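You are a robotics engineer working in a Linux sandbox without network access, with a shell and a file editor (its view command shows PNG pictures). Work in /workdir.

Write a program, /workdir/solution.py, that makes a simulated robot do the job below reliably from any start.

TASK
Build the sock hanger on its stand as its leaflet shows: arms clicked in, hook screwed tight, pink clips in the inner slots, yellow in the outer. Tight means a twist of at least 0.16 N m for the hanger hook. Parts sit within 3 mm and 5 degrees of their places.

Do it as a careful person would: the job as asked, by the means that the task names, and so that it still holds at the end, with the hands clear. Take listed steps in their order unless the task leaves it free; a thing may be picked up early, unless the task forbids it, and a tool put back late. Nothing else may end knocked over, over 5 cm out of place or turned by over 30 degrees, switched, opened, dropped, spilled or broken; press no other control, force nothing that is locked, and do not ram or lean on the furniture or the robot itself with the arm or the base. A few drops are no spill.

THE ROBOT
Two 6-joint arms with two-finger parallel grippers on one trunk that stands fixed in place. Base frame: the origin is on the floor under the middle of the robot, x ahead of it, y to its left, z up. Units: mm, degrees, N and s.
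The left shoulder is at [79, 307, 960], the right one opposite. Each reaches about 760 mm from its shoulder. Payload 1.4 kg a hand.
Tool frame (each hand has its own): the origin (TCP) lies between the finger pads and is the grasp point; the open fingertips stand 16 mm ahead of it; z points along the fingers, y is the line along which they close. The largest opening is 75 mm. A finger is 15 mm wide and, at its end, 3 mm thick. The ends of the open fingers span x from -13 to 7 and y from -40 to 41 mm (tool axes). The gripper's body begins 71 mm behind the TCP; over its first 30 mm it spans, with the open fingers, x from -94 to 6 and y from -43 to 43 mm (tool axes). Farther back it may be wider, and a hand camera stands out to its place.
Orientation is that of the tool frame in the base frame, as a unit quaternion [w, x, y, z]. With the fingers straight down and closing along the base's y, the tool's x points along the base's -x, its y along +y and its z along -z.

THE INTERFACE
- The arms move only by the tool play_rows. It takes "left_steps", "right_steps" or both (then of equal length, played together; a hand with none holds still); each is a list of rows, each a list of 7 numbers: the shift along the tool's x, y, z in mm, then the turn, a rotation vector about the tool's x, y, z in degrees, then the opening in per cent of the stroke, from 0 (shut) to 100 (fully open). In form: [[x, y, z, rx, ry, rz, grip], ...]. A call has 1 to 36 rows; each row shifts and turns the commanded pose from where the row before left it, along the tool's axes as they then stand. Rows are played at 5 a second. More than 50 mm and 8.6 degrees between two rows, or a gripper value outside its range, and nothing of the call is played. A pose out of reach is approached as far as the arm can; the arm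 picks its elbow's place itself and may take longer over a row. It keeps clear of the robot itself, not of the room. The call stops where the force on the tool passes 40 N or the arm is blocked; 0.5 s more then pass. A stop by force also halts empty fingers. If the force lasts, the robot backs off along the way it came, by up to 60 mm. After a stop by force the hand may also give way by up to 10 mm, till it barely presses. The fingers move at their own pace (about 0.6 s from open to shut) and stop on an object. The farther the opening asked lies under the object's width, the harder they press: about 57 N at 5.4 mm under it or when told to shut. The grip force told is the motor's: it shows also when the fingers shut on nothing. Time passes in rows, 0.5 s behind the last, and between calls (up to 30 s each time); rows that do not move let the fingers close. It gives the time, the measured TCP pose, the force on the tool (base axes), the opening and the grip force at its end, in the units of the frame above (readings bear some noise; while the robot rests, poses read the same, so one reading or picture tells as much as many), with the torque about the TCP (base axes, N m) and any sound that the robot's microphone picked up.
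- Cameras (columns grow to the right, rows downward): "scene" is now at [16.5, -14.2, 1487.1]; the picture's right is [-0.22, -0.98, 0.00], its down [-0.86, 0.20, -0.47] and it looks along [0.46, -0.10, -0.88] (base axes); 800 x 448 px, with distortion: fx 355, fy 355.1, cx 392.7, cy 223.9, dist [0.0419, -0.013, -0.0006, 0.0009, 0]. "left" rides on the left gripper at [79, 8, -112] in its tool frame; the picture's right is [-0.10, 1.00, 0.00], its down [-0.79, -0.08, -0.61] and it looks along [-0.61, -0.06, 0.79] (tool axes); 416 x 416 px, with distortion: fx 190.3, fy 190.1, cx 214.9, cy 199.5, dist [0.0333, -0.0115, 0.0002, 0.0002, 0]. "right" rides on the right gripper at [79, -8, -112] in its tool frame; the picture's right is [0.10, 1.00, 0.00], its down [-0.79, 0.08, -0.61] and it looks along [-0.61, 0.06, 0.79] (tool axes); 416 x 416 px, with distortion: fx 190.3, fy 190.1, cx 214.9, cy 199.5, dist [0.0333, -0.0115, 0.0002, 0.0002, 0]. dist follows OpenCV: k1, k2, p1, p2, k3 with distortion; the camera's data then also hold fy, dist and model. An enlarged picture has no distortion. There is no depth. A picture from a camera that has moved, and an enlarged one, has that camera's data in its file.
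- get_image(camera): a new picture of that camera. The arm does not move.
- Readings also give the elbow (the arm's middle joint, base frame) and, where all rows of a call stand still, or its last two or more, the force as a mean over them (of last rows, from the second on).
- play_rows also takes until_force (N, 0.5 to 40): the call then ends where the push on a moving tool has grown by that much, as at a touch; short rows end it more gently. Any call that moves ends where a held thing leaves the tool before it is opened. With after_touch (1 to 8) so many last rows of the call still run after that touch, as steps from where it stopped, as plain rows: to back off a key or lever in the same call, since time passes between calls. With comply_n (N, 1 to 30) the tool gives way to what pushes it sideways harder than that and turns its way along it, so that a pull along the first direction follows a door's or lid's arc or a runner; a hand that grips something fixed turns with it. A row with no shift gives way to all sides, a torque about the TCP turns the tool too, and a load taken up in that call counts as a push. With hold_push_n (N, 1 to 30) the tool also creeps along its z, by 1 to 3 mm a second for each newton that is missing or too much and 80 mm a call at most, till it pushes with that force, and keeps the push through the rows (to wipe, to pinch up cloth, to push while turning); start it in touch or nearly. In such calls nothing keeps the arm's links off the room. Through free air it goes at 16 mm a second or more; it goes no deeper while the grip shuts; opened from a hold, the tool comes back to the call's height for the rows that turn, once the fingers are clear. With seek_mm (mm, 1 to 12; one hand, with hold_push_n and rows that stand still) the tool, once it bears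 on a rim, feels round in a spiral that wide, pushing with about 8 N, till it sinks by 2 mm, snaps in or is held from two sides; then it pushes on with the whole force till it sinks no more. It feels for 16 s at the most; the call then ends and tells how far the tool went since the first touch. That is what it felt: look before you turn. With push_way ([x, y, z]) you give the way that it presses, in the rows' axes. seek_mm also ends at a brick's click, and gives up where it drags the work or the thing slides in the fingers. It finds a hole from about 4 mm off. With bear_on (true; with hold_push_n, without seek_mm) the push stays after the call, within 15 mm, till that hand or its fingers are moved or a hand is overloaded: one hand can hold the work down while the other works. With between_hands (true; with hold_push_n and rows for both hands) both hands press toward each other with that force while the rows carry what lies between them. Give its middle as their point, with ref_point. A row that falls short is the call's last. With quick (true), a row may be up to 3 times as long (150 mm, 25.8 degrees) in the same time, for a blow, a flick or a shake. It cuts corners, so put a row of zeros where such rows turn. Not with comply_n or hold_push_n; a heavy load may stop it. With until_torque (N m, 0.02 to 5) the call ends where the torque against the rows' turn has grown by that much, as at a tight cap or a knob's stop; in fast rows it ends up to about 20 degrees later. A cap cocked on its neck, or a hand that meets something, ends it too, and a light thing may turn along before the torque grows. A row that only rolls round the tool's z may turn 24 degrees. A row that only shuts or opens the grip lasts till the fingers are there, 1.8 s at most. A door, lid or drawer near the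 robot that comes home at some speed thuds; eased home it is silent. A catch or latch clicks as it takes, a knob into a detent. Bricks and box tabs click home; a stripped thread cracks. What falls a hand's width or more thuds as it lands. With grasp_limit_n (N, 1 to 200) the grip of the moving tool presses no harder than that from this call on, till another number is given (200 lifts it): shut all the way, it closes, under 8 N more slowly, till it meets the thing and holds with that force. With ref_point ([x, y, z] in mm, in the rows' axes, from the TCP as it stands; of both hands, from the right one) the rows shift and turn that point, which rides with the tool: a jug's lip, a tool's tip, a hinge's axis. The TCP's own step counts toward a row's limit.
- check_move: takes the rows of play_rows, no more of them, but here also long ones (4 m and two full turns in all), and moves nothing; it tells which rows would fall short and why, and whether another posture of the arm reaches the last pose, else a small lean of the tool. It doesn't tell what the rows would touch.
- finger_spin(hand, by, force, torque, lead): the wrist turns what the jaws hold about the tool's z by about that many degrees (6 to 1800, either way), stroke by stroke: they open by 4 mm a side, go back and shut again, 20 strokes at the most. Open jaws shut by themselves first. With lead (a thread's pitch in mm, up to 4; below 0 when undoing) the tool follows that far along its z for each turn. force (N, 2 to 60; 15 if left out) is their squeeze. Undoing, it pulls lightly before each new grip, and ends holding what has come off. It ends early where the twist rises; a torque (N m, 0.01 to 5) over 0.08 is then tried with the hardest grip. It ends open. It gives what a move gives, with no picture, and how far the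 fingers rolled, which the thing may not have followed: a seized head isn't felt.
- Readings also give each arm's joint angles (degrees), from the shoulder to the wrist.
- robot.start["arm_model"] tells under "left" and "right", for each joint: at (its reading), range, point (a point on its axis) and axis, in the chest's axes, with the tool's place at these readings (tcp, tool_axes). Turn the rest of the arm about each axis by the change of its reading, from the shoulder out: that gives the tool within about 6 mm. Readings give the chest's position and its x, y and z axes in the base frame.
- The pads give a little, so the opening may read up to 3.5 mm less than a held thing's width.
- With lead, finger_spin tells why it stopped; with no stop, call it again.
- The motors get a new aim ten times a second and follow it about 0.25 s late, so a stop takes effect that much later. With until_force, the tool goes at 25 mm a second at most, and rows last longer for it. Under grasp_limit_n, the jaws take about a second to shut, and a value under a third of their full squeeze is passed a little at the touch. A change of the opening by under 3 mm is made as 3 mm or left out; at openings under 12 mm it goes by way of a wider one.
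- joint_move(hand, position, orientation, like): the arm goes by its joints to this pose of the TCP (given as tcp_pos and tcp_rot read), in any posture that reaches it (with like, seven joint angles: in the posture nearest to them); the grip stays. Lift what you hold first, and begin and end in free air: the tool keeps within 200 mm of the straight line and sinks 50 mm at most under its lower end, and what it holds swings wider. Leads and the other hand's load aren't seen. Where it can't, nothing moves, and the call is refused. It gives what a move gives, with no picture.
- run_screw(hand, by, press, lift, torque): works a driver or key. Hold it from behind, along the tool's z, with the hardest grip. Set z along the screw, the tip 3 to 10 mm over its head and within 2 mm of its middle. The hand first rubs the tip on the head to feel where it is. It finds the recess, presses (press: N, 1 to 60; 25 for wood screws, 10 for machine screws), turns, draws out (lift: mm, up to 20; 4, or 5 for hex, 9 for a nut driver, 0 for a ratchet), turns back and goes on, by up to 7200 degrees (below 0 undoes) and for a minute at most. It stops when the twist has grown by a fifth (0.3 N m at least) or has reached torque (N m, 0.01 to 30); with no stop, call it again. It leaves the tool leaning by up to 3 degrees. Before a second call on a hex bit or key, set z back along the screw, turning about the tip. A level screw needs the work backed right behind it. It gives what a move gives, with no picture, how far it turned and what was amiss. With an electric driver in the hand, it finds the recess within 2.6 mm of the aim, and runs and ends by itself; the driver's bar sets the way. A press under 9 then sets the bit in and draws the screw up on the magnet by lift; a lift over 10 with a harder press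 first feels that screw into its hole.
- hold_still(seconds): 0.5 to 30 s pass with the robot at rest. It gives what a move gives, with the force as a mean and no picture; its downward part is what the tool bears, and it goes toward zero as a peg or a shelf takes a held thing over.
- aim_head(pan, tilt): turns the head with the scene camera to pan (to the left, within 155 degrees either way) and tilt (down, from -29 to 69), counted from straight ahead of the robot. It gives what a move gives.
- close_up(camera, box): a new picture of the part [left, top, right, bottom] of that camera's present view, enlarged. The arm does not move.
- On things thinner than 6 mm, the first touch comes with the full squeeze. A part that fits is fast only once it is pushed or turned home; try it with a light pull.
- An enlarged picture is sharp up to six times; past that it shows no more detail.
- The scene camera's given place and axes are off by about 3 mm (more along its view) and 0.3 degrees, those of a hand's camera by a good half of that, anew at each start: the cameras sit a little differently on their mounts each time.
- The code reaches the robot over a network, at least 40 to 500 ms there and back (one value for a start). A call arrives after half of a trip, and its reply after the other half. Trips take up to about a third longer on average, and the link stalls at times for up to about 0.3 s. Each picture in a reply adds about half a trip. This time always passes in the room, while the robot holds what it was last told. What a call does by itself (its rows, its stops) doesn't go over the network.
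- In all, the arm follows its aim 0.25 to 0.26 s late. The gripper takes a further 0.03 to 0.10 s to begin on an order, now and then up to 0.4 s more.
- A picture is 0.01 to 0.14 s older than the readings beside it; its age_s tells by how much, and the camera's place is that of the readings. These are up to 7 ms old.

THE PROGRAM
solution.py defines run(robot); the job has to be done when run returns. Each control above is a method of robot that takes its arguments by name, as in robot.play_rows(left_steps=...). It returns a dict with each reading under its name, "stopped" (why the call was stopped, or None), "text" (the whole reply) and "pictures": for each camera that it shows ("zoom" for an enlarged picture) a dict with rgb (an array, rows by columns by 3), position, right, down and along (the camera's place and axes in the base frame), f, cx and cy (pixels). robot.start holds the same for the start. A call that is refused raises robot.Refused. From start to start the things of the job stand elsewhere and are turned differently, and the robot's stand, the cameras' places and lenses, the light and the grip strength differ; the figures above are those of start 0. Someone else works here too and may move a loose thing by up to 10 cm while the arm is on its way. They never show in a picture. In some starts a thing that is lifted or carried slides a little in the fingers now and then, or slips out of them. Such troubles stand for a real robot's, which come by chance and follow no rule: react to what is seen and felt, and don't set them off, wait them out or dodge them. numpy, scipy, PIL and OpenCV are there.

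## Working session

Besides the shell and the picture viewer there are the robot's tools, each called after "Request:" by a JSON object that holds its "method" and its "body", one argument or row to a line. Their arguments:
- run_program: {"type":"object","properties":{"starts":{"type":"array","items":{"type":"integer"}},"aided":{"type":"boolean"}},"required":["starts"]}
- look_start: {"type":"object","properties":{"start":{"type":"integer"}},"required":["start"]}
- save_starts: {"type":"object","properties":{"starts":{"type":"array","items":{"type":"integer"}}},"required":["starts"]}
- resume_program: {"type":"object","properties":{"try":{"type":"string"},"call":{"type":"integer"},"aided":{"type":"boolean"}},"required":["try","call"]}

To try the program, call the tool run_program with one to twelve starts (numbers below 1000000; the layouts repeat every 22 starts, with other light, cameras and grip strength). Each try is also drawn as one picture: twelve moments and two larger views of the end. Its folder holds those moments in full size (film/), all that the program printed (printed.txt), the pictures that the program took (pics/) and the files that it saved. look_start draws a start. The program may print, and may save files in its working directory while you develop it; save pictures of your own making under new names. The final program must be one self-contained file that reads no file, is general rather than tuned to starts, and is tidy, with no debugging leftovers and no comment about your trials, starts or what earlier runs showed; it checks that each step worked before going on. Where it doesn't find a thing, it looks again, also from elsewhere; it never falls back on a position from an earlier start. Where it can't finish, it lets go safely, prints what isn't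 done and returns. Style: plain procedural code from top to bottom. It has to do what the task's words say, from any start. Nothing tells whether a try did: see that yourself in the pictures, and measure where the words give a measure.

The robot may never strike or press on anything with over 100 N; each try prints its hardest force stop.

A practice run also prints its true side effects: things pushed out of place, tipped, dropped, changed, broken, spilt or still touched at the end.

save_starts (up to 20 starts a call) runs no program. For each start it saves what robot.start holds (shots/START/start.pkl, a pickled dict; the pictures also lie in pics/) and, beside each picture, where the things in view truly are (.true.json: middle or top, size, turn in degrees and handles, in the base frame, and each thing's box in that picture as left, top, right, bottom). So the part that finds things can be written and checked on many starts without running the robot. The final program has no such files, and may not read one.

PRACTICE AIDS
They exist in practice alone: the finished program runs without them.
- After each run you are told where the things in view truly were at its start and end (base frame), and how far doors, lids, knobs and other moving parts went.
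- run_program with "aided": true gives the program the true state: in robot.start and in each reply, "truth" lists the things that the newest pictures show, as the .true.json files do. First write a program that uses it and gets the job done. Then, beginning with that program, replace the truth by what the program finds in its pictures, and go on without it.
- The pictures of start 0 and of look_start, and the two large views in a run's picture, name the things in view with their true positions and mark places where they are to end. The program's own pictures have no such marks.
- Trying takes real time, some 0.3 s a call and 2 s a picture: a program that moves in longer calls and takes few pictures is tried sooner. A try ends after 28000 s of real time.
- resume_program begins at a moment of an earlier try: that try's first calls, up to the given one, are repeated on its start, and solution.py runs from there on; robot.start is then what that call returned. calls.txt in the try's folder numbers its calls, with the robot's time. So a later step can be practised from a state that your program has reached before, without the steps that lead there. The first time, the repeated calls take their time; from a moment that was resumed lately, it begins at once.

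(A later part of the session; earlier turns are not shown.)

```bash
cd /workdir; cat src/10_geom* src/20_shape* src/25_kit*
```

```text
import functools
import itertools

import cv2
import numpy as np
from scipy.optimize import least_squares
from scipy.spatial import ConvexHull
from scipy.spatial.transform import Rotation

HANDS = ("left", "right")
SIDE = {"left": 1, "right": -1}
UP = np.array([0.0, 0.0, 1.0])
EYE = np.eye(4)


# ---------------------------------------------------------------- frames

def rot(vector):
    return cv2.Rodrigues(np.radians(np.asarray(vector, float)))[0]


def rotvec(frame):
    return np.degrees(Rotation.from_matrix(frame[:3, :3]).as_rotvec())


def pose(place=(0, 0, 0), turn=(0, 0, 0)):
    """A 4 x 4 frame from a place and a rotation vector (degrees) or matrix."""
    frame = np.eye(4)
    frame[:3, 3] = place
    frame[:3, :3] = turn if np.ndim(turn) == 2 else rot(turn)
    return frame


def spin(angle, place=(0, 0, 0)):
    return pose(place, (0, 0, angle))


def inv(frame):
    return pose(-frame[:3, :3].T @ frame[:3, 3], frame[:3, :3].T)


def apply(frame, points):
    return np.asarray(points, float) @ frame[:3, :3].T + frame[:3, 3]


def nudged(frame, step):
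    return frame @ pose(step[:3], step[3:6])


def between(first, second):
    """The step (shift and turn, in the first frame's axes) from one frame to the other."""
    step = inv(first) @ second
    return np.r_[step[:3, 3], rotvec(step)]


def raised(frame, height):
    return pose((0, 0, height)) @ frame


def swung(frame, axis, angle):
    """A frame turned clockwise about the upright through a point."""
    return spin(-angle, axis) @ pose(-axis) @ frame


def size(vector):
    return float(np.linalg.norm(vector))


def unit(vector):
    return np.asarray(vector, float) / size(vector)


def bearing(vector):
    return float(np.degrees(np.arctan2(vector[1], vector[0])))


def lean(frame):
    return float(np.degrees(np.arccos(np.clip(frame[2, 2], -1, 1))))


def wrap(angle, period=360):
    return (angle + period / 2) % period - period / 2


def tool_pose(place, heading, tilt):
    """Fingers down, leaning by tilt toward the heading; the camera trails behind them."""
    return pose(place, rot((0, 0, heading)) @ rot((0, -tilt, 0)) @ np.diag([-1.0, 1, -1]))


# ---------------------------------------------------------------- the robot's arms

JOINT_LOW = np.array([-148, -88, 28, -88, 2, -118.0])
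JOINT_HIGH = np.array([173, 118, 175, 88, 178, 118.0])
FLANGE = pose((-44, 0, -166.3), np.diag([-1.0, 1, -1]))


def shoulder(hand):
    return np.array([60, 300 * SIDE[hand], 960.0])


def links(hand, q):
    """The frames of the six joints and of the tool."""
    s = SIDE[hand]
    frames = [spin(-s * q[0], shoulder(hand))]
    for place, turn in (((20, 0, 0), (0, q[1], 0)), ((0, 0, 264), (0, q[2] - 90, 0)),
                        ((245, 0, 60), (0, q[3] - 90, 0)), ((0, 0, -74), (s * (q[4] - 90), 0, 0)),
                        ((0, 0, 0), (0, 0, s * q[5]))):
        frames.append(frames[-1] @ pose(place, turn))
    return frames + [frames[-1] @ FLANGE]


def joints_for(hand, tool, longest=None):
    """The joint angles for one pose or many. Out of reach, the elbow's angle falls below its limit;
    with longest, the wrist is drawn in to that distance from the shoulder instead."""
    s = SIDE[hand]
    wrist = tool @ inv(FLANGE)
    x, y, z = np.moveaxis(wrist[..., :3, 3] - shoulder(hand), -1, 0)
    swing = np.arctan2(y, x)
    ahead = wrist[..., 0, :3] * np.cos(swing)[..., None] + wrist[..., 1, :3] * np.sin(swing)[..., None]
    aside = wrist[..., 1, :3] * np.cos(swing)[..., None] - wrist[..., 0, :3] * np.sin(swing)[..., None]
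    pitch = np.arctan2(ahead[..., 2], wrist[..., 2, 2])
    out, up = np.hypot(x, y) - 20 + 74 * np.sin(pitch), z + 74 * np.cos(pitch)
    upper, fore = 264, np.hypot(245, 60)
    span = np.clip(np.hypot(out, up), 30, longest or upper + fore - 1e-6)
    short = 0 if longest else np.maximum(0, np.hypot(out, up) - span) / 50
    q2 = np.arctan2(out, up) - np.arccos((upper ** 2 + span ** 2 - fore ** 2) / (2 * upper * span))
    q3 = np.arccos((span ** 2 - upper ** 2 - fore ** 2) / (2 * upper * fore)) + np.arctan2(60, 245)
    return np.degrees(np.stack([-s * swing, q2, q3 - short, pitch - q2 - q3 + np.pi,
                                np.pi / 2 - s * np.arcsin(np.clip(aside[..., 2], -1, 1)),
                                s * np.arctan2(aside[..., 0], aside[..., 1])], -1))


def sag(hand, q):
    """How far the arm's own weight bends its joints."""
    frames = links(hand, q)
    masses = [(1.2, apply(frames[1], (0, 0, 140))), (1.0, apply(frames[2], (130, 0, 50))),
              (0.4, apply(frames[3], (0, 0, -50))), (0.8, apply(frames[5], (0, 0, -60)))]
    bends = np.zeros(6)
    for j, axis, softness in ((1, 1, 0.04), (2, 1, 0.06), (3, 1, 0.53), (4, 0, 1.5 * SIDE[hand])):
        arm = sum(mass * (place - frames[j][:3, 3]) for mass, place in masses[j - 1:]) * 0.00981
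        bends[j] = softness * (arm[0] * frames[j][1, axis] - arm[1] * frames[j][0, axis])
    return bends


def read_pose(reply, hand):
    w, x, y, z = reply[hand + "_tcp_rot"]
    return pose(reply[hand + "_tcp_pos"], Rotation.from_quat([x, y, z, w]).as_matrix())


# ---------------------------------------------------------------- cameras

def camera_pose(picture):
    u, _, v = np.linalg.svd(np.array([picture["right"], picture["down"], picture["along"]], float).T)
    return pose(picture["position"], u @ v)


def pixels(picture, points):
    """Where points, given in the camera's frame, show in the picture."""
    points = np.atleast_2d(points)
    x, y = points[:, 0] / points[:, 2], points[:, 1] / points[:, 2]
    if "dist" in picture:
        k1, k2, p1, p2, k3 = picture["dist"]
        r = np.minimum(x * x + y * y, 2.5)
        g = 1 + k1 * r + k2 * r * r + k3 * r ** 3
        x, y = x * g + 2 * p1 * x * y + p2 * (r + 2 * x * x), y * g + p1 * (r + 2 * y * y) + 2 * p2 * x * y
    return np.c_[picture["f"] * x + picture["cx"], picture.get("fy", picture["f"]) * y + picture["cy"]]


def rays(picture, spots):
    """Directions, in the camera's frame, through spots of the picture."""
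    lens = np.array([[picture["f"], 0, picture["cx"]], [0, picture.get("fy", picture["f"]), picture["cy"]], [0, 0, 1.0]])
    flat = cv2.undistortPoints(np.array(spots, float).reshape(-1, 1, 2), lens, np.array(picture.get("dist", [0] * 5), float))
    return np.c_[flat[:, 0], np.ones(len(flat))]


def on_level(picture, camera, spots, height):
    ways = rays(picture, spots) @ camera[:3, :3].T
    return camera[:3, 3] + ways * ((height - camera[2, 3]) / ways[:, 2:])


# ---------------------------------------------------------------- shapes
# A shape is (edges, solids). A row of edges holds a point, the edge's direction, the normals
# of its two faces and whether these belong to one curved face. A solid is a set of half spaces.

def solid(points):
    return np.unique(ConvexHull(np.asarray(points, float)).equations.round(5), axis=0)


def column(outline, bottom, top):
    return [(x, y, z) for x, y in outline for z in (bottom, top)]


def circle(radius, count=48):
    angle = np.arange(count) * 2 * np.pi / count
    return np.c_[radius * np.cos(angle), radius * np.sin(angle)]


def oblong(x0, x1, y0, y1):
    return [(x0, y0), (x1, y0), (x1, y1), (x0, y1)]


def edge(start, end, first, second, curved=False):
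    start, end = np.array(start, float), np.array(end, float)
    count = max(1, round(size(end - start) / 1.2))
    return [[*(start + (end - start) * (i + 0.5) / count), *unit(end - start), *first, *second, curved]
            for i in range(count)]


def prism(outline, bottom, top, lid=True, foot=True, sides=True):
    corners = np.array(outline, float)
    runs = np.roll(corners, -1, 0) - corners
    normals = [unit((run[1], -run[0], 0)) for run in runs]
    rows = []
    for i, (a, b) in enumerate(zip(corners, corners + runs)):
        if lid:
            rows += edge((*a, top), (*b, top), UP, normals[i])
        if foot:
            rows += edge((*a, bottom), (*b, bottom), -UP, normals[i])
        if sides:
            rows += edge((*a, bottom), (*a, top), normals[i - 1], normals[i], normals[i - 1] @ normals[i] > 0.85)
    return np.array(rows)


def slab(outline, bottom, top, **which):
    return prism(outline, bottom, top, **which), [solid(column(outline, bottom, top))]


def drum(radius, bottom, top, count=48, **which):
    return prism(circle(radius, count), bottom, top, **which), [solid(column(circle(radius, 16), bottom, top))]


def placed(shape, frame):
    edges = shape[0].copy()
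    edges[:, :3] = apply(frame, edges[:, :3])
    for k in (3, 6, 9):
        edges[:, k:k + 3] = edges[:, k:k + 3] @ frame[:3, :3].T
    back = inv(frame)
    return edges, [s @ back for s in shape[1]]


def joined(*shapes):
    return np.vstack([s[0] for s in shapes]), [part for s in shapes for part in s[1]]


def hub_shape():
    """Origin: the middle of the hub's top face; the pockets lie at multiples of 60 degrees."""
    mouth = prism(oblong(14.8, 33.3, -6.35, 6.35), -1, 0, foot=False, sides=False)
    mouth[:, 9:12] = UP
    return joined(drum(38, -17.7, 0, 96), drum(12, 0, 9.7, foot=False), drum(3, 9.7, 20.5, 24, foot=False, lid=False),
                  *[placed((mouth, []), spin(60 * k)) for k in range(6)])


def stand_shape():
    return joined(drum(42, -89.3, -81.4, 96), drum(32.5, -26.6, -17.7, 64, lid=False),
                  drum(12, -81.4, -26.6, lid=False, foot=False))


def arm_shape():
    """Origin: on the hub's axis, level with the bar's underside; x runs outward."""
    def slot(x):
        return [(x - 11, -6), (x - 11, -12), (x - 5.5, -12), (x - 2.55, -7), (x - 2.55, 2.55), (x + 2.55, 2.55),
                (x + 2.55, -7), (x + 5.5, -12), (x + 11, -12)]
    outline = ([(15, -6)] + slot(76) + [(87, -6)] + slot(125)
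               + [(136, 9), (114, 9), (114, 6), (87, 6), (87, 9), (65, 9), (65, 6), (15, 6)])
    peg, point = oblong(15, 33, -6, 6), oblong(16.5, 31.5, -4.5, 4.5)
    edges = np.vstack([prism(outline, 0, 9), prism(peg, -8.7, 0, lid=False, foot=False),
                       prism(point, -10.3, 0, lid=False, sides=False)])
    solids = [solid(column(oblong(15, 73.4, -6, 6), 0, 9)), solid(column(oblong(78.6, 122.4, -6, 6), 0, 9)),
              solid(column(peg, -8.7, 0) + column(point, -10.3, 0))]
    for x in (76, 125):
        solids.append(solid(column(oblong(x - 11, x + 11, 2.55, 9), 0, 9)))
        solids += [solid(column([(x + s * 11, -12), (x + s * 5.5, -12), (x + s * 2.55, -7), (x + s * 2.55, 9),
                                 (x + s * 11, 9)], 0, 9)) for s in (1, -1)]
    return edges, solids


def bevel(radius, bottom, top):
    """The upper rim of a chamfer."""
    rim = prism(circle(radius, 32), bottom, top, foot=False, sides=False)
    rim[:, 9:12] = (rim[:, 9:12] + UP) / np.sqrt(2)
    return rim, [solid(column(circle(radius, 16), bottom, top))]


def hook_shape():
    """Origin: the middle of the collar's underside; the open side of the loop faces x."""
    parts = [drum(18.95, 0, 12.5), bevel(15.45, 12.5, 15.9)]
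    for a, b in zip(WIRE, WIRE[1:]):
        way = unit(b - a)
        parts.append(placed(drum(4, 0, size(b - a), 16, lid=False, foot=False),
                            pose(a, np.c_[np.cross((0, 1, 0), way), (0, 1, 0), way])))
    return joined(*parts)


def clip_shape():
    """Origin: the middle of the head's underside; x runs along the crossbar."""
    outline = [(1.7, -47.4), (0.3, -53), (0.3, -74), (3.85, -74), (6.2, -62.5), (5.75, -49.4), (8.85, -23.4), (6.1, -23.4)]
    edges = prism(outline, -4.85, 4.85)
    solids = [solid(column(part, -4.85, 4.85)) for part in ([outline[0]] + outline[5:], outline[:6])]
    leg = placed((edges[(edges[:, 0] > 1.69) | (edges[:, 1] < -73.9)], solids), pose(turn=(90, 0, 0)))
    return joined(drum(6.5, 0, 10.7, 32), bevel(5, 10.7, 12.25), drum(1.8, -19.6, 0, 16, lid=False, foot=False),
                  slab(oblong(-8.6, 8.6, -2.5, 2.5), -23.9, -19.6), leg, placed(leg, spin(180)))


def block_shape():
    """Origin: the middle of the underside; the holes stand in two rows along y."""
    mouth = prism(oblong(-8.65, 8.65, -5.8, 5.8), 29, 30, foot=False, sides=False)
    mouth[:, 9:12] = UP
    return joined(slab(oblong(-40, 40, -130, 130), 0, 30), *[placed((mouth, []), pose((*hole[:2, 3], 0))) for hole in HOLES])


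def depth_in(points, solids):
    """How far each point is outside of the solids; inside it is below zero."""
    return np.min([(points @ planes[:, :3].T + planes[:, 3]).max(1) for planes in solids], axis=0)


def cloud(shape, gap):
    """Points spread through a shape's bulk."""
    corners = shape[0][:, :3]
    grid = np.stack(np.meshgrid(*[np.linspace(a + 0.2, b - 0.2, int((b - a) / gap) + 2)
                                  for a, b in zip(corners.min(0), corners.max(0))]), -1).reshape(-1, 3)
    return grid[depth_in(grid, shape[1]) < 0]


def hand_parts(opening):
    """The corners of the two fingers, the gripper's body, its motor and its camera, in the tool's frame."""
    outline = [(5.5, 16, 2.8), (-6, 16, 2.8), (6, -11, 8), (-30, -11, 8), (8, -62, 26), (-90, -62, 26), (-75, -45, 18)]
    fingers = [[(x, s * (opening / 2 + y), z) for x, z, thick in outline for y in (0, thick)] for s in (1, -1)]
    return fingers + [column(oblong(-94, 8, -45, 45), -100, -62), column(circle(36, 12) - (44, 0), -200, -100),
                      apply(pose((79, 0, -112), (0, -37.7, 0)), column(oblong(-15, 15, -23, 23), -28, 2)),
                      column(oblong(-8, 79, -12, 12), -140, -130)]


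def skin(corners, gap):
    """Points spread over the faces of a convex body."""
    corners, points = np.array(corners, float), []
    for a, b, c in corners[ConvexHull(corners).simplices]:
        n = int(2 * max(size(b - a), size(c - a), size(c - b)) / gap) + 1
        points += [a + (b - a) * i / n + (c - a) * j / n for i in range(n + 1) for j in range(n + 1 - i)]
    points = np.array(points)
    return np.vstack([corners, points[np.unique(np.round(points / gap), axis=0, return_index=True)[1]]])


def fingertip_shape(opening):
    """The fingertips' outline as the hand's own camera sees it."""
    line = np.array([(-17.2, 0.06, 3.2), (-5.9, 0.12, 16), (5.1, 0.12, 15.65), (5.1, 2.8, 15.45), (5.1, 7.5, -10.8)])
    lines = [(line + (0, opening / 2, 0)) * (1, s, 1) for s in (1, -1)]
    return np.array([row for line in lines for a, b in zip(line, line[1:]) for row in edge(a, b, UP, -UP)]), []


WIRE = np.array([(0, 0, 16), (0, 0, 26), (-1.9, 0, 31)]
                + [(18 * np.cos(a), 0, 54 + 18 * np.sin(a)) for a in np.radians(np.linspace(223, -3, 11))])
HOLES = [pose((x, y, 80.5)) for x in (-22, 22) for y in range(-110, 111, 44)]
HUB, STAND, ARM, HOOK, CLIP, BLOCK = hub_shape(), stand_shape(), arm_shape(), hook_shape(), clip_shape(), block_shape()



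# ---------------------------------------------------------------- the parts of the kit
# rests: a part's frames over a spot of the table, one for each way in which it can lie there.
# grips: the tool's frames in the part's frame, by heading and tilt; fine tells which leave the part untouched.

TABLE, HUB_TOP = 720.0, 809.5
TILTS = np.arange(-135, 136, 5)


def resting(shape, middle, up, height=0):
    up = unit(up)
    axis = np.cross(up, UP) if abs(up[2]) < 0.9999 else (1, 0, 0)
    frame = pose(turn=unit(axis) * np.degrees(np.arccos(up[2]))) @ pose(-np.array(middle))
    return raised(frame, height - apply(frame, shape[0][:, :3])[:, 2].min())


def part(shape, middle, ups, gap=1.6):
    return dict(shape=shape, bulk=cloud(shape, gap), points=cloud(shape, 2.2 * gap), middle=np.array(middle, float),
                rests=[resting(shape, middle, up[:3], *up[3:]) for up in ups])


def pinch(spot, heading, tilt):
    """The tool's pose with the fingertips' middle on a spot, but no part of them over 5.5 mm below it."""
    tool = tool_pose(spot, heading, tilt) @ pose((0, 0, -12))
    return raised(tool, max(0, spot[2] - 5.5 - apply(tool, [(5.5, 0, 16), (-6, 0, 16)])[:, 2].min()))


def grips(shape, spot, headings, thick, wide):
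    """Grips on a spot where the part is so thick; the fingers come so wide apart."""
    frames = np.array([[pinch(spot, heading, tilt) for tilt in TILTS] for heading in headings])
    solids, points = [solid(corners) for corners in hand_parts(thick + 0.8)], shape[0][::4, :3]
    fine = [[min(depth_in(p, solids[:2]).min(), depth_in(p, solids[2:]).min() - 4) > 0
             for p in (apply(inv(grip), points) for grip in row)] for row in frames]
    return dict(grips=frames, fine=np.array(fine), spot=np.array(spot, float), thick=thick, wide=wide)


KIT = dict(arm=dict(part(ARM, (75, 0, 0), [(0, 0, 1, 7.2), (-0.098, 0, 1), (0, 0, -1), (0, 1, 0), (0, -1, 0)]),
                    **grips(ARM, (27, 0, 8.3), (0, 180), 12, 28)),
           hook=dict(part(HOOK, (0, 0, 10), [(0, 0, 1), (0.29, -0.94, -0.19), (0.29, 0.94, -0.19)]),
                     **grips(HOOK, (0, 0, 8.2), range(0, 360, 10), 38, 64)),
           pink=dict(part(CLIP, (0, 0, -30), [(0, 1, -0.02), (1, 0, -0.07)]),
                     **grips(CLIP, (0, 0, 8.2), range(0, 360, 10), 13, 30)),
           block=part(BLOCK, (0, 0, 0), [(0, 0, 1)], 3.5))
KIT["yellow"] = KIT["pink"]
COUNTS = dict(arm=6, hook=1, pink=6, yellow=6)
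HUB_POINTS = cloud(joined(HUB, STAND), 1.8)
```

```bash
cd /workdir; cat src/30_fit* src/40_move* src/50_start*
```

```text
# ---------------------------------------------------------------- fitting shapes to pictures
# "view" is a shape's frame in the camera's frame; "cover" lists solids, in the camera's frame, that may hide it.

def hidden(points, eye, solids, margin):
    hit = np.zeros(len(points), bool)
    ways = eye - points
    for planes in solids:
        depth, rate = points @ planes[:, :3].T + planes[:, 3] - margin, ways @ planes[:, :3].T
        cross = -depth / np.where(rate == 0, 1e-9, rate)
        hit |= np.where(rate < 0, cross, 0).max(1).clip(0) < np.where(rate >= 0, cross, 1).min(1).clip(None, 1)
    return hit


def in_sight(picture, shape, view, cover=(), border=4):
    """The edge points that should show: their rows, spots and normals in the picture."""
    edges = shape[0]
    eye = inv(view)[:3, 3]
    ways = eye - edges[:, :3]
    ways /= np.linalg.norm(ways, axis=1)[:, None]
    a, b = (ways * edges[:, 6:9]).sum(1), (ways * edges[:, 9:12]).sum(1)
    points = apply(view, edges[:, :3])
    rows = np.flatnonzero(((a * b < 0) | ((edges[:, 12] == 0) & (np.minimum(a, b) > 0.15))) & (points[:, 2] > 20))
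    spots = pixels(picture, points[rows])
    rows = rows[((spots > border) & (spots < np.array(picture["rgb"].shape[1::-1]) - border)).all(1)]
    rows = rows[~hidden(edges[rows, :3], eye, shape[1], -0.15)]
    rows = rows[~hidden(points[rows], np.zeros(3), cover, 1.0)]
    spots = pixels(picture, points[rows])
    along = pixels(picture, apply(view, edges[rows, :3] + 0.3 * edges[rows, 3:6])) - spots
    along /= np.linalg.norm(along, axis=1)[:, None] + 1e-9
    return rows, spots, np.c_[-along[:, 1], along[:, 0]]


def toned(picture):
    """The picture smoothed, with its dark parts lifted."""
    if "toned" not in picture:
        picture["toned"] = 14 * np.sqrt(cv2.GaussianBlur(picture["rgb"].astype(np.float32), (0, 0), 0.8) + 20)
    return picture["toned"]


def nearest_edges(picture, spots, normals, span):
    """How far along its normal each spot is from an edge of the picture, and that edge's weight."""
    steps = np.arange(-span - 1, span + 1.01, 0.5)
    profile = 0
    for side in (-1.5, 0, 1.5):
        grid = ((spots + side * normals[:, ::-1] * (1, -1))[:, None] + steps[None, :, None] * normals[:, None]).astype(np.float32)
        profile = profile + cv2.remap(toned(picture), grid[..., 0], grid[..., 1], cv2.INTER_LINEAR, borderMode=cv2.BORDER_REPLICATE) / 3
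    slope, steps = np.linalg.norm(profile[:, 2:] - profile[:, :-2], axis=2), steps[1:-1]
    peaks = (slope[:, 1:-1] >= slope[:, :-2]) & (slope[:, 1:-1] > slope[:, 2:])
    merit = peaks * np.minimum(slope[:, 1:-1], 18) * np.exp(-(steps[1:-1] / span) ** 2)
    i, j = np.arange(len(spots)), merit.argmax(1) + 1
    a, b, c = slope[i, j - 1], slope[i, j], slope[i, j + 1]
    offsets = steps[j] + np.clip(0.25 * (a - c) / np.minimum(a - 2 * b + c, -1e-6), -0.5, 0.5)
    return offsets, np.clip((b - 2) / 8, 0, 1) * (merit.max(1) > 0)


def refine(picture, shape, view, cover=(), give=(10, 10, 10, 6, 6, 6), spans=(8, 6, 4, 3, 2, 2), start=None):
    """Pulls a shape onto the picture's edges; give is how far (mm, degrees) it may be from view.

    Returns the new view, the share of its edges found, their count and the fit's information matrix."""
    step = np.zeros(6) if start is None else between(view, start)
    stiffness = np.diag(1 / np.array(give, float) ** 2)
    for span in spans:
        now = nudged(view, step)
        rows, spots, normals = in_sight(picture, shape, now, cover)
        if len(rows) < 12:
            return dict(view=view, share=0.0, count=0, info=np.zeros((6, 6)))
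        offsets, weights = nearest_edges(picture, spots, normals, span)
        points = shape[0][rows, :3]
        slopes = np.array([((pixels(picture, apply(nudged(view, step + d), points)) - spots) * normals).sum(1) / 0.01
                           for d in np.eye(6) * 0.01]).T
        change, scale = np.zeros(6), max(0.5, span / 4)
        for k in range(8):
            trust = 0.3 * weights / (1 + ((slopes @ change - offsets) / (scale * (3 if k < 2 else 1))) ** 2)
            info = slopes.T @ (slopes * trust[:, None])
            change = np.linalg.solve(info + stiffness, slopes.T @ (trust * offsets) - stiffness @ step)
        step = step + change
    share = float(np.mean((abs(slopes @ change - offsets) < 1.2) & (weights > 0.15)))
    return dict(view=nudged(view, step), share=share, count=len(rows), info=info)


def edge_maps(picture, shrink):
    """For eight directions, how plainly the shrunk picture has an edge across each."""
    key = ("maps", shrink)
    if key not in picture:
        small = cv2.resize(toned(picture), None, fx=1 / shrink, fy=1 / shrink, interpolation=cv2.INTER_AREA)
        dx, dy = cv2.Sobel(small, cv2.CV_32F, 1, 0) / 4, cv2.Sobel(small, cv2.CV_32F, 0, 1) / 4
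        slope = np.array([np.linalg.norm(dx * np.cos(a) + dy * np.sin(a), axis=2) for a in np.arange(8) * np.pi / 8], np.float32)
        plain = np.clip((slope - 2 * np.roll(slope, 4, 0) - 2) / 25, 0, 1)
        picture[key] = np.array([cv2.GaussianBlur(m, (0, 0), 1.0) for m in plain - 0.5 * plain.mean(0)])
    return picture[key]


def slide(picture, shape, view, cover, reach, shrink):
    """The best of all sideways shifts of a view, up to reach pixels: its merit and the shifted view."""
    rows, spots, normals = in_sight(picture, shape, view, cover, -reach / 2)
    if len(rows) < 12:
        return -1.0, view
    pick = np.linspace(0, len(rows) - 1, min(len(rows), 240)).astype(int)
    n = int(reach / shrink) + 1
    maps = np.pad(edge_maps(picture, shrink), ((0, 0), (2 * n + 2,) * 2, (2 * n + 2,) * 2))
    cells = np.round((spots[pick] + 0.5) / shrink - 0.5).astype(int) + n + 2
    ways = np.round(np.arctan2(normals[pick, 1], normals[pick, 0]) * 8 / np.pi).astype(int) % 8
    merit = sum(maps[k, y:y + 2 * n + 1, x:x + 2 * n + 1] for k, (x, y) in zip(ways, cells)) / len(pick)
    shift = (np.array(np.unravel_index(merit.argmax(), merit.shape)[::-1]) - n) * shrink
    middle = apply(view, shape[0][rows, :3]).mean(0)
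    way = rays(picture, pixels(picture, middle) + shift)[0]
    return float(merit.max()), pose(unit(way) * size(middle) - middle) @ view


def search(picture, shape, views, reach, cover=(), give=(10, 10, 10, 6, 6, 6), keep=2, grain=1.2):
    """The best fit among several guessed views, each of which may be off sideways by reach (mm)."""
    scale = picture["f"] / apply(views[0], shape[0][:, :3].mean(0))[2]
    shrink = int(np.clip(round(grain * scale), 1, 8))
    tries = sorted((slide(picture, shape, v, cover, reach * scale, shrink) for v in views), key=lambda t: -t[0])
    spans = [s for s in (12, 8, 6, 4) if s <= 2 * shrink + 2] + [3, 3, 2, 2]
    return max((refine(picture, shape, v, cover, give, spans) for _, v in tries[:keep]), key=lambda fit: fit["share"])


# ---------------------------------------------------------------- where the hands truly are
# Each arm's errors: six joint offsets, the shoulder's shift (3) and lean (2), the camera's turn (3).

USUAL_ERRORS = np.array([0, 0, 0, 0, 0, 0, 2.1, 0, -2.2, 0, -1.0, 0, 0, 0])
ERROR_SPREAD = np.array([1, 0.6, 0.7, 2.5, 1.5, 2.5, 8, 5, 3, 0.15, 0.3, 0.15, 0.15, 0.15])
DEAD_BAND = np.array([0.05, 0.22, 0.1, 0.2, 0.23, 0.25])

now = {}


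class Trouble(Exception):
    """A step that did not work out."""


def footing(hand, errors):
    return pose(shoulder(hand) + errors[6:9], (*errors[9:11], 0)) @ pose(-shoulder(hand))


def true_pose(hand, reading, errors=None):
    errors = now["errors"][hand] if errors is None else errors
    q = joints_for(hand, reading)
    return footing(hand, errors) @ links(hand, q + errors[:6] + sag(hand, q))[-1] @ inv(links(hand, q)[-1]) @ reading


def reading_for(hand, tool):
    """What the motors will read when the tool is truly at this pose."""
    errors = now["errors"][hand]
    tool = inv(footing(hand, errors)) @ tool
    q = joints_for(hand, tool)
    return links(hand, q - errors[:6] - sag(hand, q))[-1] @ inv(links(hand, q)[-1]) @ tool


def reserve(hand, tool):
    """Degrees left to a joint's limit or mm to the trunk, for one pose or many; below zero it is out of reach."""
    errors = now["errors"][hand]
    q = joints_for(hand, inv(footing(hand, errors)) @ tool) - errors[:6]
    ahead = np.minimum((tool @ inv(FLANGE))[..., 0, 3] - 245, (tool @ mount(hand))[..., 0, 3] - 185)
    return np.minimum(np.minimum(q - JOINT_LOW, JOINT_HIGH - q).min(-1), ahead)


def where(hand):
    return true_pose(hand, read_pose(now["reply"], hand))


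def mount(hand, errors=None):
    """The hand's camera in its tool's frame."""
    return now["mount"][hand] @ pose(turn=(now["errors"][hand] if errors is None else errors)[11:14])


def learn_from(hand, fit):
    """Adds a sight of the hub to what is known of an arm's errors."""
    noise = np.linalg.inv(fit["info"] + 1e-6 * np.eye(6)) + np.diag([0.6, 0.6, 0.4, 0.07, 0.07, 0.12]) ** 2
    sights = now["sights"][hand]
    sights.append((read_pose(now["reply"], hand), fit["view"], now["hub"], np.linalg.cholesky(np.linalg.inv(noise)).T))

    def misses(errors):
        return np.concatenate([weigh @ between(view, inv(true_pose(hand, reading, errors) @ mount(hand, errors)) @ hub)
                               for reading, view, hub, weigh in sights])

    errors = now["errors"][hand]
    slopes = np.array([(misses(errors + d) - misses(errors)) / 0.01 for d in np.eye(14) * 0.01]).T
    for _ in range(4):
        miss = misses(errors)
        trust = np.repeat(1 / (1 + (miss.reshape(-1, 6) ** 2).sum(1) / 25), 6) if len(sights) > 3 else np.ones(len(miss))
        errors = errors - np.linalg.solve(slopes.T @ (slopes * trust[:, None]) + np.diag(ERROR_SPREAD ** -2.0),
                                          slopes.T @ (trust * miss) + (errors - USUAL_ERRORS) / ERROR_SPREAD ** 2)
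    now["errors"][hand] = errors


# ---------------------------------------------------------------- moving

def opening(hand):
    return now["reply"][hand + "_opening"]


def force(hand):
    return np.array(now["reply"][hand + "_wrist_force"], float)


def play(hand, steps, **options):
    """Plays steps (tool axes) and tells whether all of them were played."""
    rows = [[*map(float, step), float(np.clip(now["width"][hand] / 0.75, 0, 100))] for step in steps]
    for i in range(0, len(rows), 36):
        now["reply"] = now["robot"].play_rows(**{hand + "_steps": rows[i:i + 36]}, **options)
        if now["reply"]["stopped"] or "out of reach" in now["reply"]["text"]:
            return False
    return True


def steps_along(start, poses, pace, turn):
    steps = []
    for end in poses:
        whole = between(start, end)
        count = max(1, int(np.ceil(max(size(whole[:3]) / pace, size(whole[3:]) / turn))))
        frames = [nudged(start, whole * i / count) for i in range(count + 1)]
        steps += [between(a, b) for a, b in zip(frames, frames[1:])]
        start = end
    return steps


def move(hand, *poses, pace=40, turn=8, rest=1, **options):
    """Takes the tool through true poses. The command leads each joint by its friction's dead band."""
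    aims = [read_pose(now["reply"], hand)] + [reading_for(hand, p) for p in poses]
    q = joints_for(hand, np.array(aims))
    lead = np.clip(3 * (q[-1] - q[-2]), -DEAD_BAND, DEAD_BAND)
    start, aims[-1] = links(hand, q[0] + now["slack"][hand])[-1], links(hand, q[-1] + lead)[-1]
    done = play(hand, steps_along(start, aims[1:], pace, turn) + [np.zeros(6)] * rest, **options)
    lag = q[-1] - joints_for(hand, read_pose(now["reply"], hand))
    now["slack"][hand] = (lead + 0.5 * lag * (abs(lag).max() < 2.5)) * done
    return done


def wind(hand, angle, **options):
    """Swings the tool clockwise about the hub's axis, in steps that do not strain against what it holds."""
    start, axis, count = where(hand), now["hub"][:3, 3], int(abs(angle) / 6) + 1
    aims = [reading_for(hand, swung(start, axis, angle * i / count)) for i in range(count + 1)]
    now["slack"][hand] = np.zeros(6)
    return play(hand, steps_along(aims[0], aims[1:], 40, 8) + [np.zeros(6)], **options)


def settle(hand, target, within=0.6, tries=5):
    """In free air: works off what the soft joints leave between the tool and its target."""
    for _ in range(tries):
        miss = between(where(hand), target)
        if size(miss[:3]) < within and size(miss[3:]) < within:
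            break
        move(hand, target, pace=20)


def set_width(hand, width, rest=4, **options):
    now["width"][hand] = width
    play(hand, [np.zeros(6)] * rest, **options)


# ---------------------------------------------------------------- looking

def close_up(camera, points, margin=6):
    """An enlarged picture that holds points given in the camera's frame."""
    lens = now["lens"][camera]
    frame = np.array(lens["rgb"].shape[1::-1], float)
    spots = pixels(lens, points[points[:, 2] > 20]).clip(0, frame)
    box = frame * np.clip(np.max((np.ptp(spots, axis=0) + 2 * margin) / frame), 1 / 6, 1)
    corner = np.clip((spots.min(0) + spots.max(0) - box) / 2, 0, frame - box)
    return now["robot"].close_up(camera=camera, box=[int(round(v)) for v in (*corner, *(corner + box))])["pictures"]["zoom"]


def eye_of(camera):
    return now["scene"] if camera == "scene" else where(camera) @ mount(camera)


def own_fingers(hand):
    return [solid(corners) @ mount(hand) for corners in hand_parts(opening(hand))[:3]]


def sight(camera, shape, guesses, reach, give, cover=(), focus=None):
    """Fits a shape near its guessed frames, off by up to reach (mm); cover lists solids in the base frame."""
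    eye = eye_of(camera)
    views = [inv(eye) @ guess for guess in guesses]
    points = np.vstack([apply(view, shape[0][::5, :3] if focus is None else focus) for view in views])
    if np.median(points[:, 2]) < 40:
        return dict(frame=guesses[0], view=views[0], share=0.0, count=0, info=np.zeros((6, 6)))
    picture = close_up(camera, points, 3 + reach * now["lens"][camera]["f"] / np.median(points[:, 2]))
    cover = [part @ eye for part in cover] + (own_fingers(camera) if camera in HANDS else [])
    fit = search(picture, shape, views, reach, cover, give)
    return dict(fit, frame=eye @ fit["view"], picture=picture, cover=cover)


# ---------------------------------------------------------------- getting ready

def rest_pose(hand):
    return tool_pose((250, 480 * SIDE[hand], 1010), 10 * SIDE[hand], 10)


def overhead(picture, height, cell):
    """The scene picture redrawn as a plan of the level at this height; rows run along x."""
    x, y = np.meshgrid(np.arange(150, 850, cell), np.arange(-520, 520, cell), indexing="ij")
    spots = pixels(picture, apply(inv(now["scene"]), np.c_[x.ravel(), y.ravel(), np.full(x.size, height)]))
    spots = spots.reshape(*x.shape, 2).astype(np.float32)
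    return cv2.remap(picture["rgb"], spots[..., 0], spots[..., 1], cv2.INTER_LINEAR), np.dstack([x, y])


def find_hub(picture):
    plan, places = overhead(picture, HUB_TOP, 2.0)
    x, y = np.meshgrid(np.arange(-22, 23) * 2.0, np.arange(-22, 23) * 2.0, indexing="ij")
    scores = []
    for yaw in range(0, 60, 10):
        angle, radius = np.radians(wrap(np.degrees(np.arctan2(y, x)) - yaw, 60)), np.hypot(x, y)
        face = (radius < 38) & ~((abs(radius * np.cos(angle) - 24) < 9.3) & (abs(radius * np.sin(angle)) < 6.4))
        scores.append(cv2.matchTemplate(plan.min(2).astype(np.float32), cv2.GaussianBlur(face.astype(np.float32), (0, 0), 1),
                                        cv2.TM_CCOEFF_NORMED))
    scores, shape = np.array(scores), joined(HUB, STAND)
    for _ in range(4):
        k, i, j = np.unravel_index(scores.argmax(), scores.shape)
        scores[:, max(0, i - 15):i + 15, max(0, j - 15):j + 15] = -1
        view = inv(now["scene"]) @ spin(10 * k, (*places[i + 22, j + 22], HUB_TOP))
        fit = search(close_up("scene", apply(view, shape[0][:, :3])), shape, [view, view @ spin(5), view @ spin(-5)], 10,
                     give=(10, 10, 0.01, 0.01, 0.01, 6))
        hub = now["scene"] @ fit["view"]
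        if fit["share"] > 0.55:
            way = hub[:3, 3] - now["scene"][:3, 3]
            return spin(bearing(hub[:3, 0]), hub[:3, 3] + way * (HUB_TOP - hub[2, 3]) / way[2])
    raise Trouble("the hub was not found")


def find_mount(hand):
    """Finds where the hand's camera sits from its picture of the open fingertips against the wall."""
    given = now["mount"][hand]
    for heading, tilt in ((0, 55), (-25, 62), (-10, 30)):
        move(hand, tool_pose((330, 480 * SIDE[hand], 1030), heading * SIDE[hand], tilt), rest=2)
        shape = fingertip_shape(opening(hand))
        picture = close_up(hand, apply(inv(given), shape[0][:, :3]), 12)
        fit = search(picture, shape, [pose((0, 0, d)) @ inv(given) for d in (-6, -3, 0, 3, 6)], 6,
                     give=(4, 4, 4, 0.05, 0.05, 0.05), grain=0.6)
        if fit["share"] > 0.8:
            now["mount"][hand] = pose(inv(fit["view"])[:3, 3], given[:3, :3])
            return


def sight_hub(hand, reach, shape, cover=()):
    """Fits the hub in the hand's camera, where it may be off by reach (mm)."""
    view = inv(eye_of(hand)) @ now["hub"]
    picture = close_up(hand, apply(view, shape[0][:, :3]), 4 + reach * now["lens"][hand]["f"] / view[2, 3])
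    give = np.array([1, 1, 1, 0.4, 0.4, 0.4]) * min(reach, 10)
    return search(picture, shape, [view], reach, own_fingers(hand) + list(cover), give)


def learn_arm(hand):
    """Views the hub from several postures to learn how the arm truly stands."""
    hub, shape = now["hub"][:3, 3], joined(HUB, STAND)
    outward = bearing(hub - shoulder(hand))
    for around, back, height, swing, tilt in ((0, 130, 130, 0, 20), (0, 70, 90, 25, 30), (25, 150, 90, 45, 0), (50, 100, 110, -10, 10),
                                              (-20, 90, 90, -20, 45), (-25, 160, 80, -45, -5), (-50, 110, 110, 5, 20)):
        way = outward + around
        target = tool_pose(hub + rot((0, 0, way)) @ (-back, 0, height), way + swing, tilt)
        while reserve(hand, target) < 8:
            target = pose(rot((0, 0, outward)) @ (-10, 0, 0)) @ target
        move(hand, target, rest=2)
        for reach in ((45, 4) if len(now["sights"][hand]) < 1 else (15,) if len(now["sights"][hand]) < 3 else (8,)):
            fit = sight_hub(hand, reach, shape)
            if fit["share"] > 0.65:
                learn_from(hand, fit)
    if len(now["sights"][hand]) < 4:
        raise Trouble("the %s hand's camera does not make out the hub" % hand)
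    move(hand, rest_pose(hand))


def get_ready(robot):
    start = robot.start
    now.update(robot=robot, reply=start, lens=start["pictures"], width={h: 75 for h in HANDS}, sights={h: [] for h in HANDS},
               errors={h: USUAL_ERRORS for h in HANDS}, slack={h: np.zeros(6) for h in HANDS},
               twist=0.0, tight=0, moves=0, built={}, things=[], seen=[], shunned=[], holding=None,
               mount={h: inv(read_pose(start, h)) @ camera_pose(start["pictures"][h]) for h in HANDS})
    for hand in HANDS:
        find_mount(hand)
        move(hand, rest_pose(hand))
    now["reply"] = robot.aim_head(pan=0, tilt=55)
    picture = robot.get_image(camera="scene")["pictures"]["scene"]
    now["scene"], now["overview"] = camera_pose(picture), picture
    now["hub"] = find_hub(picture)
    u, v = pixels(picture, inv(now["scene"])[:3] @ now["hub"][:, 3])[0].astype(int)
    now["white"] = np.percentile(picture["rgb"][v - 10:v + 11, u - 10:u + 11], 85, axis=(0, 1)).astype(np.float32)
    for hand in HANDS:
        learn_arm(hand)
```

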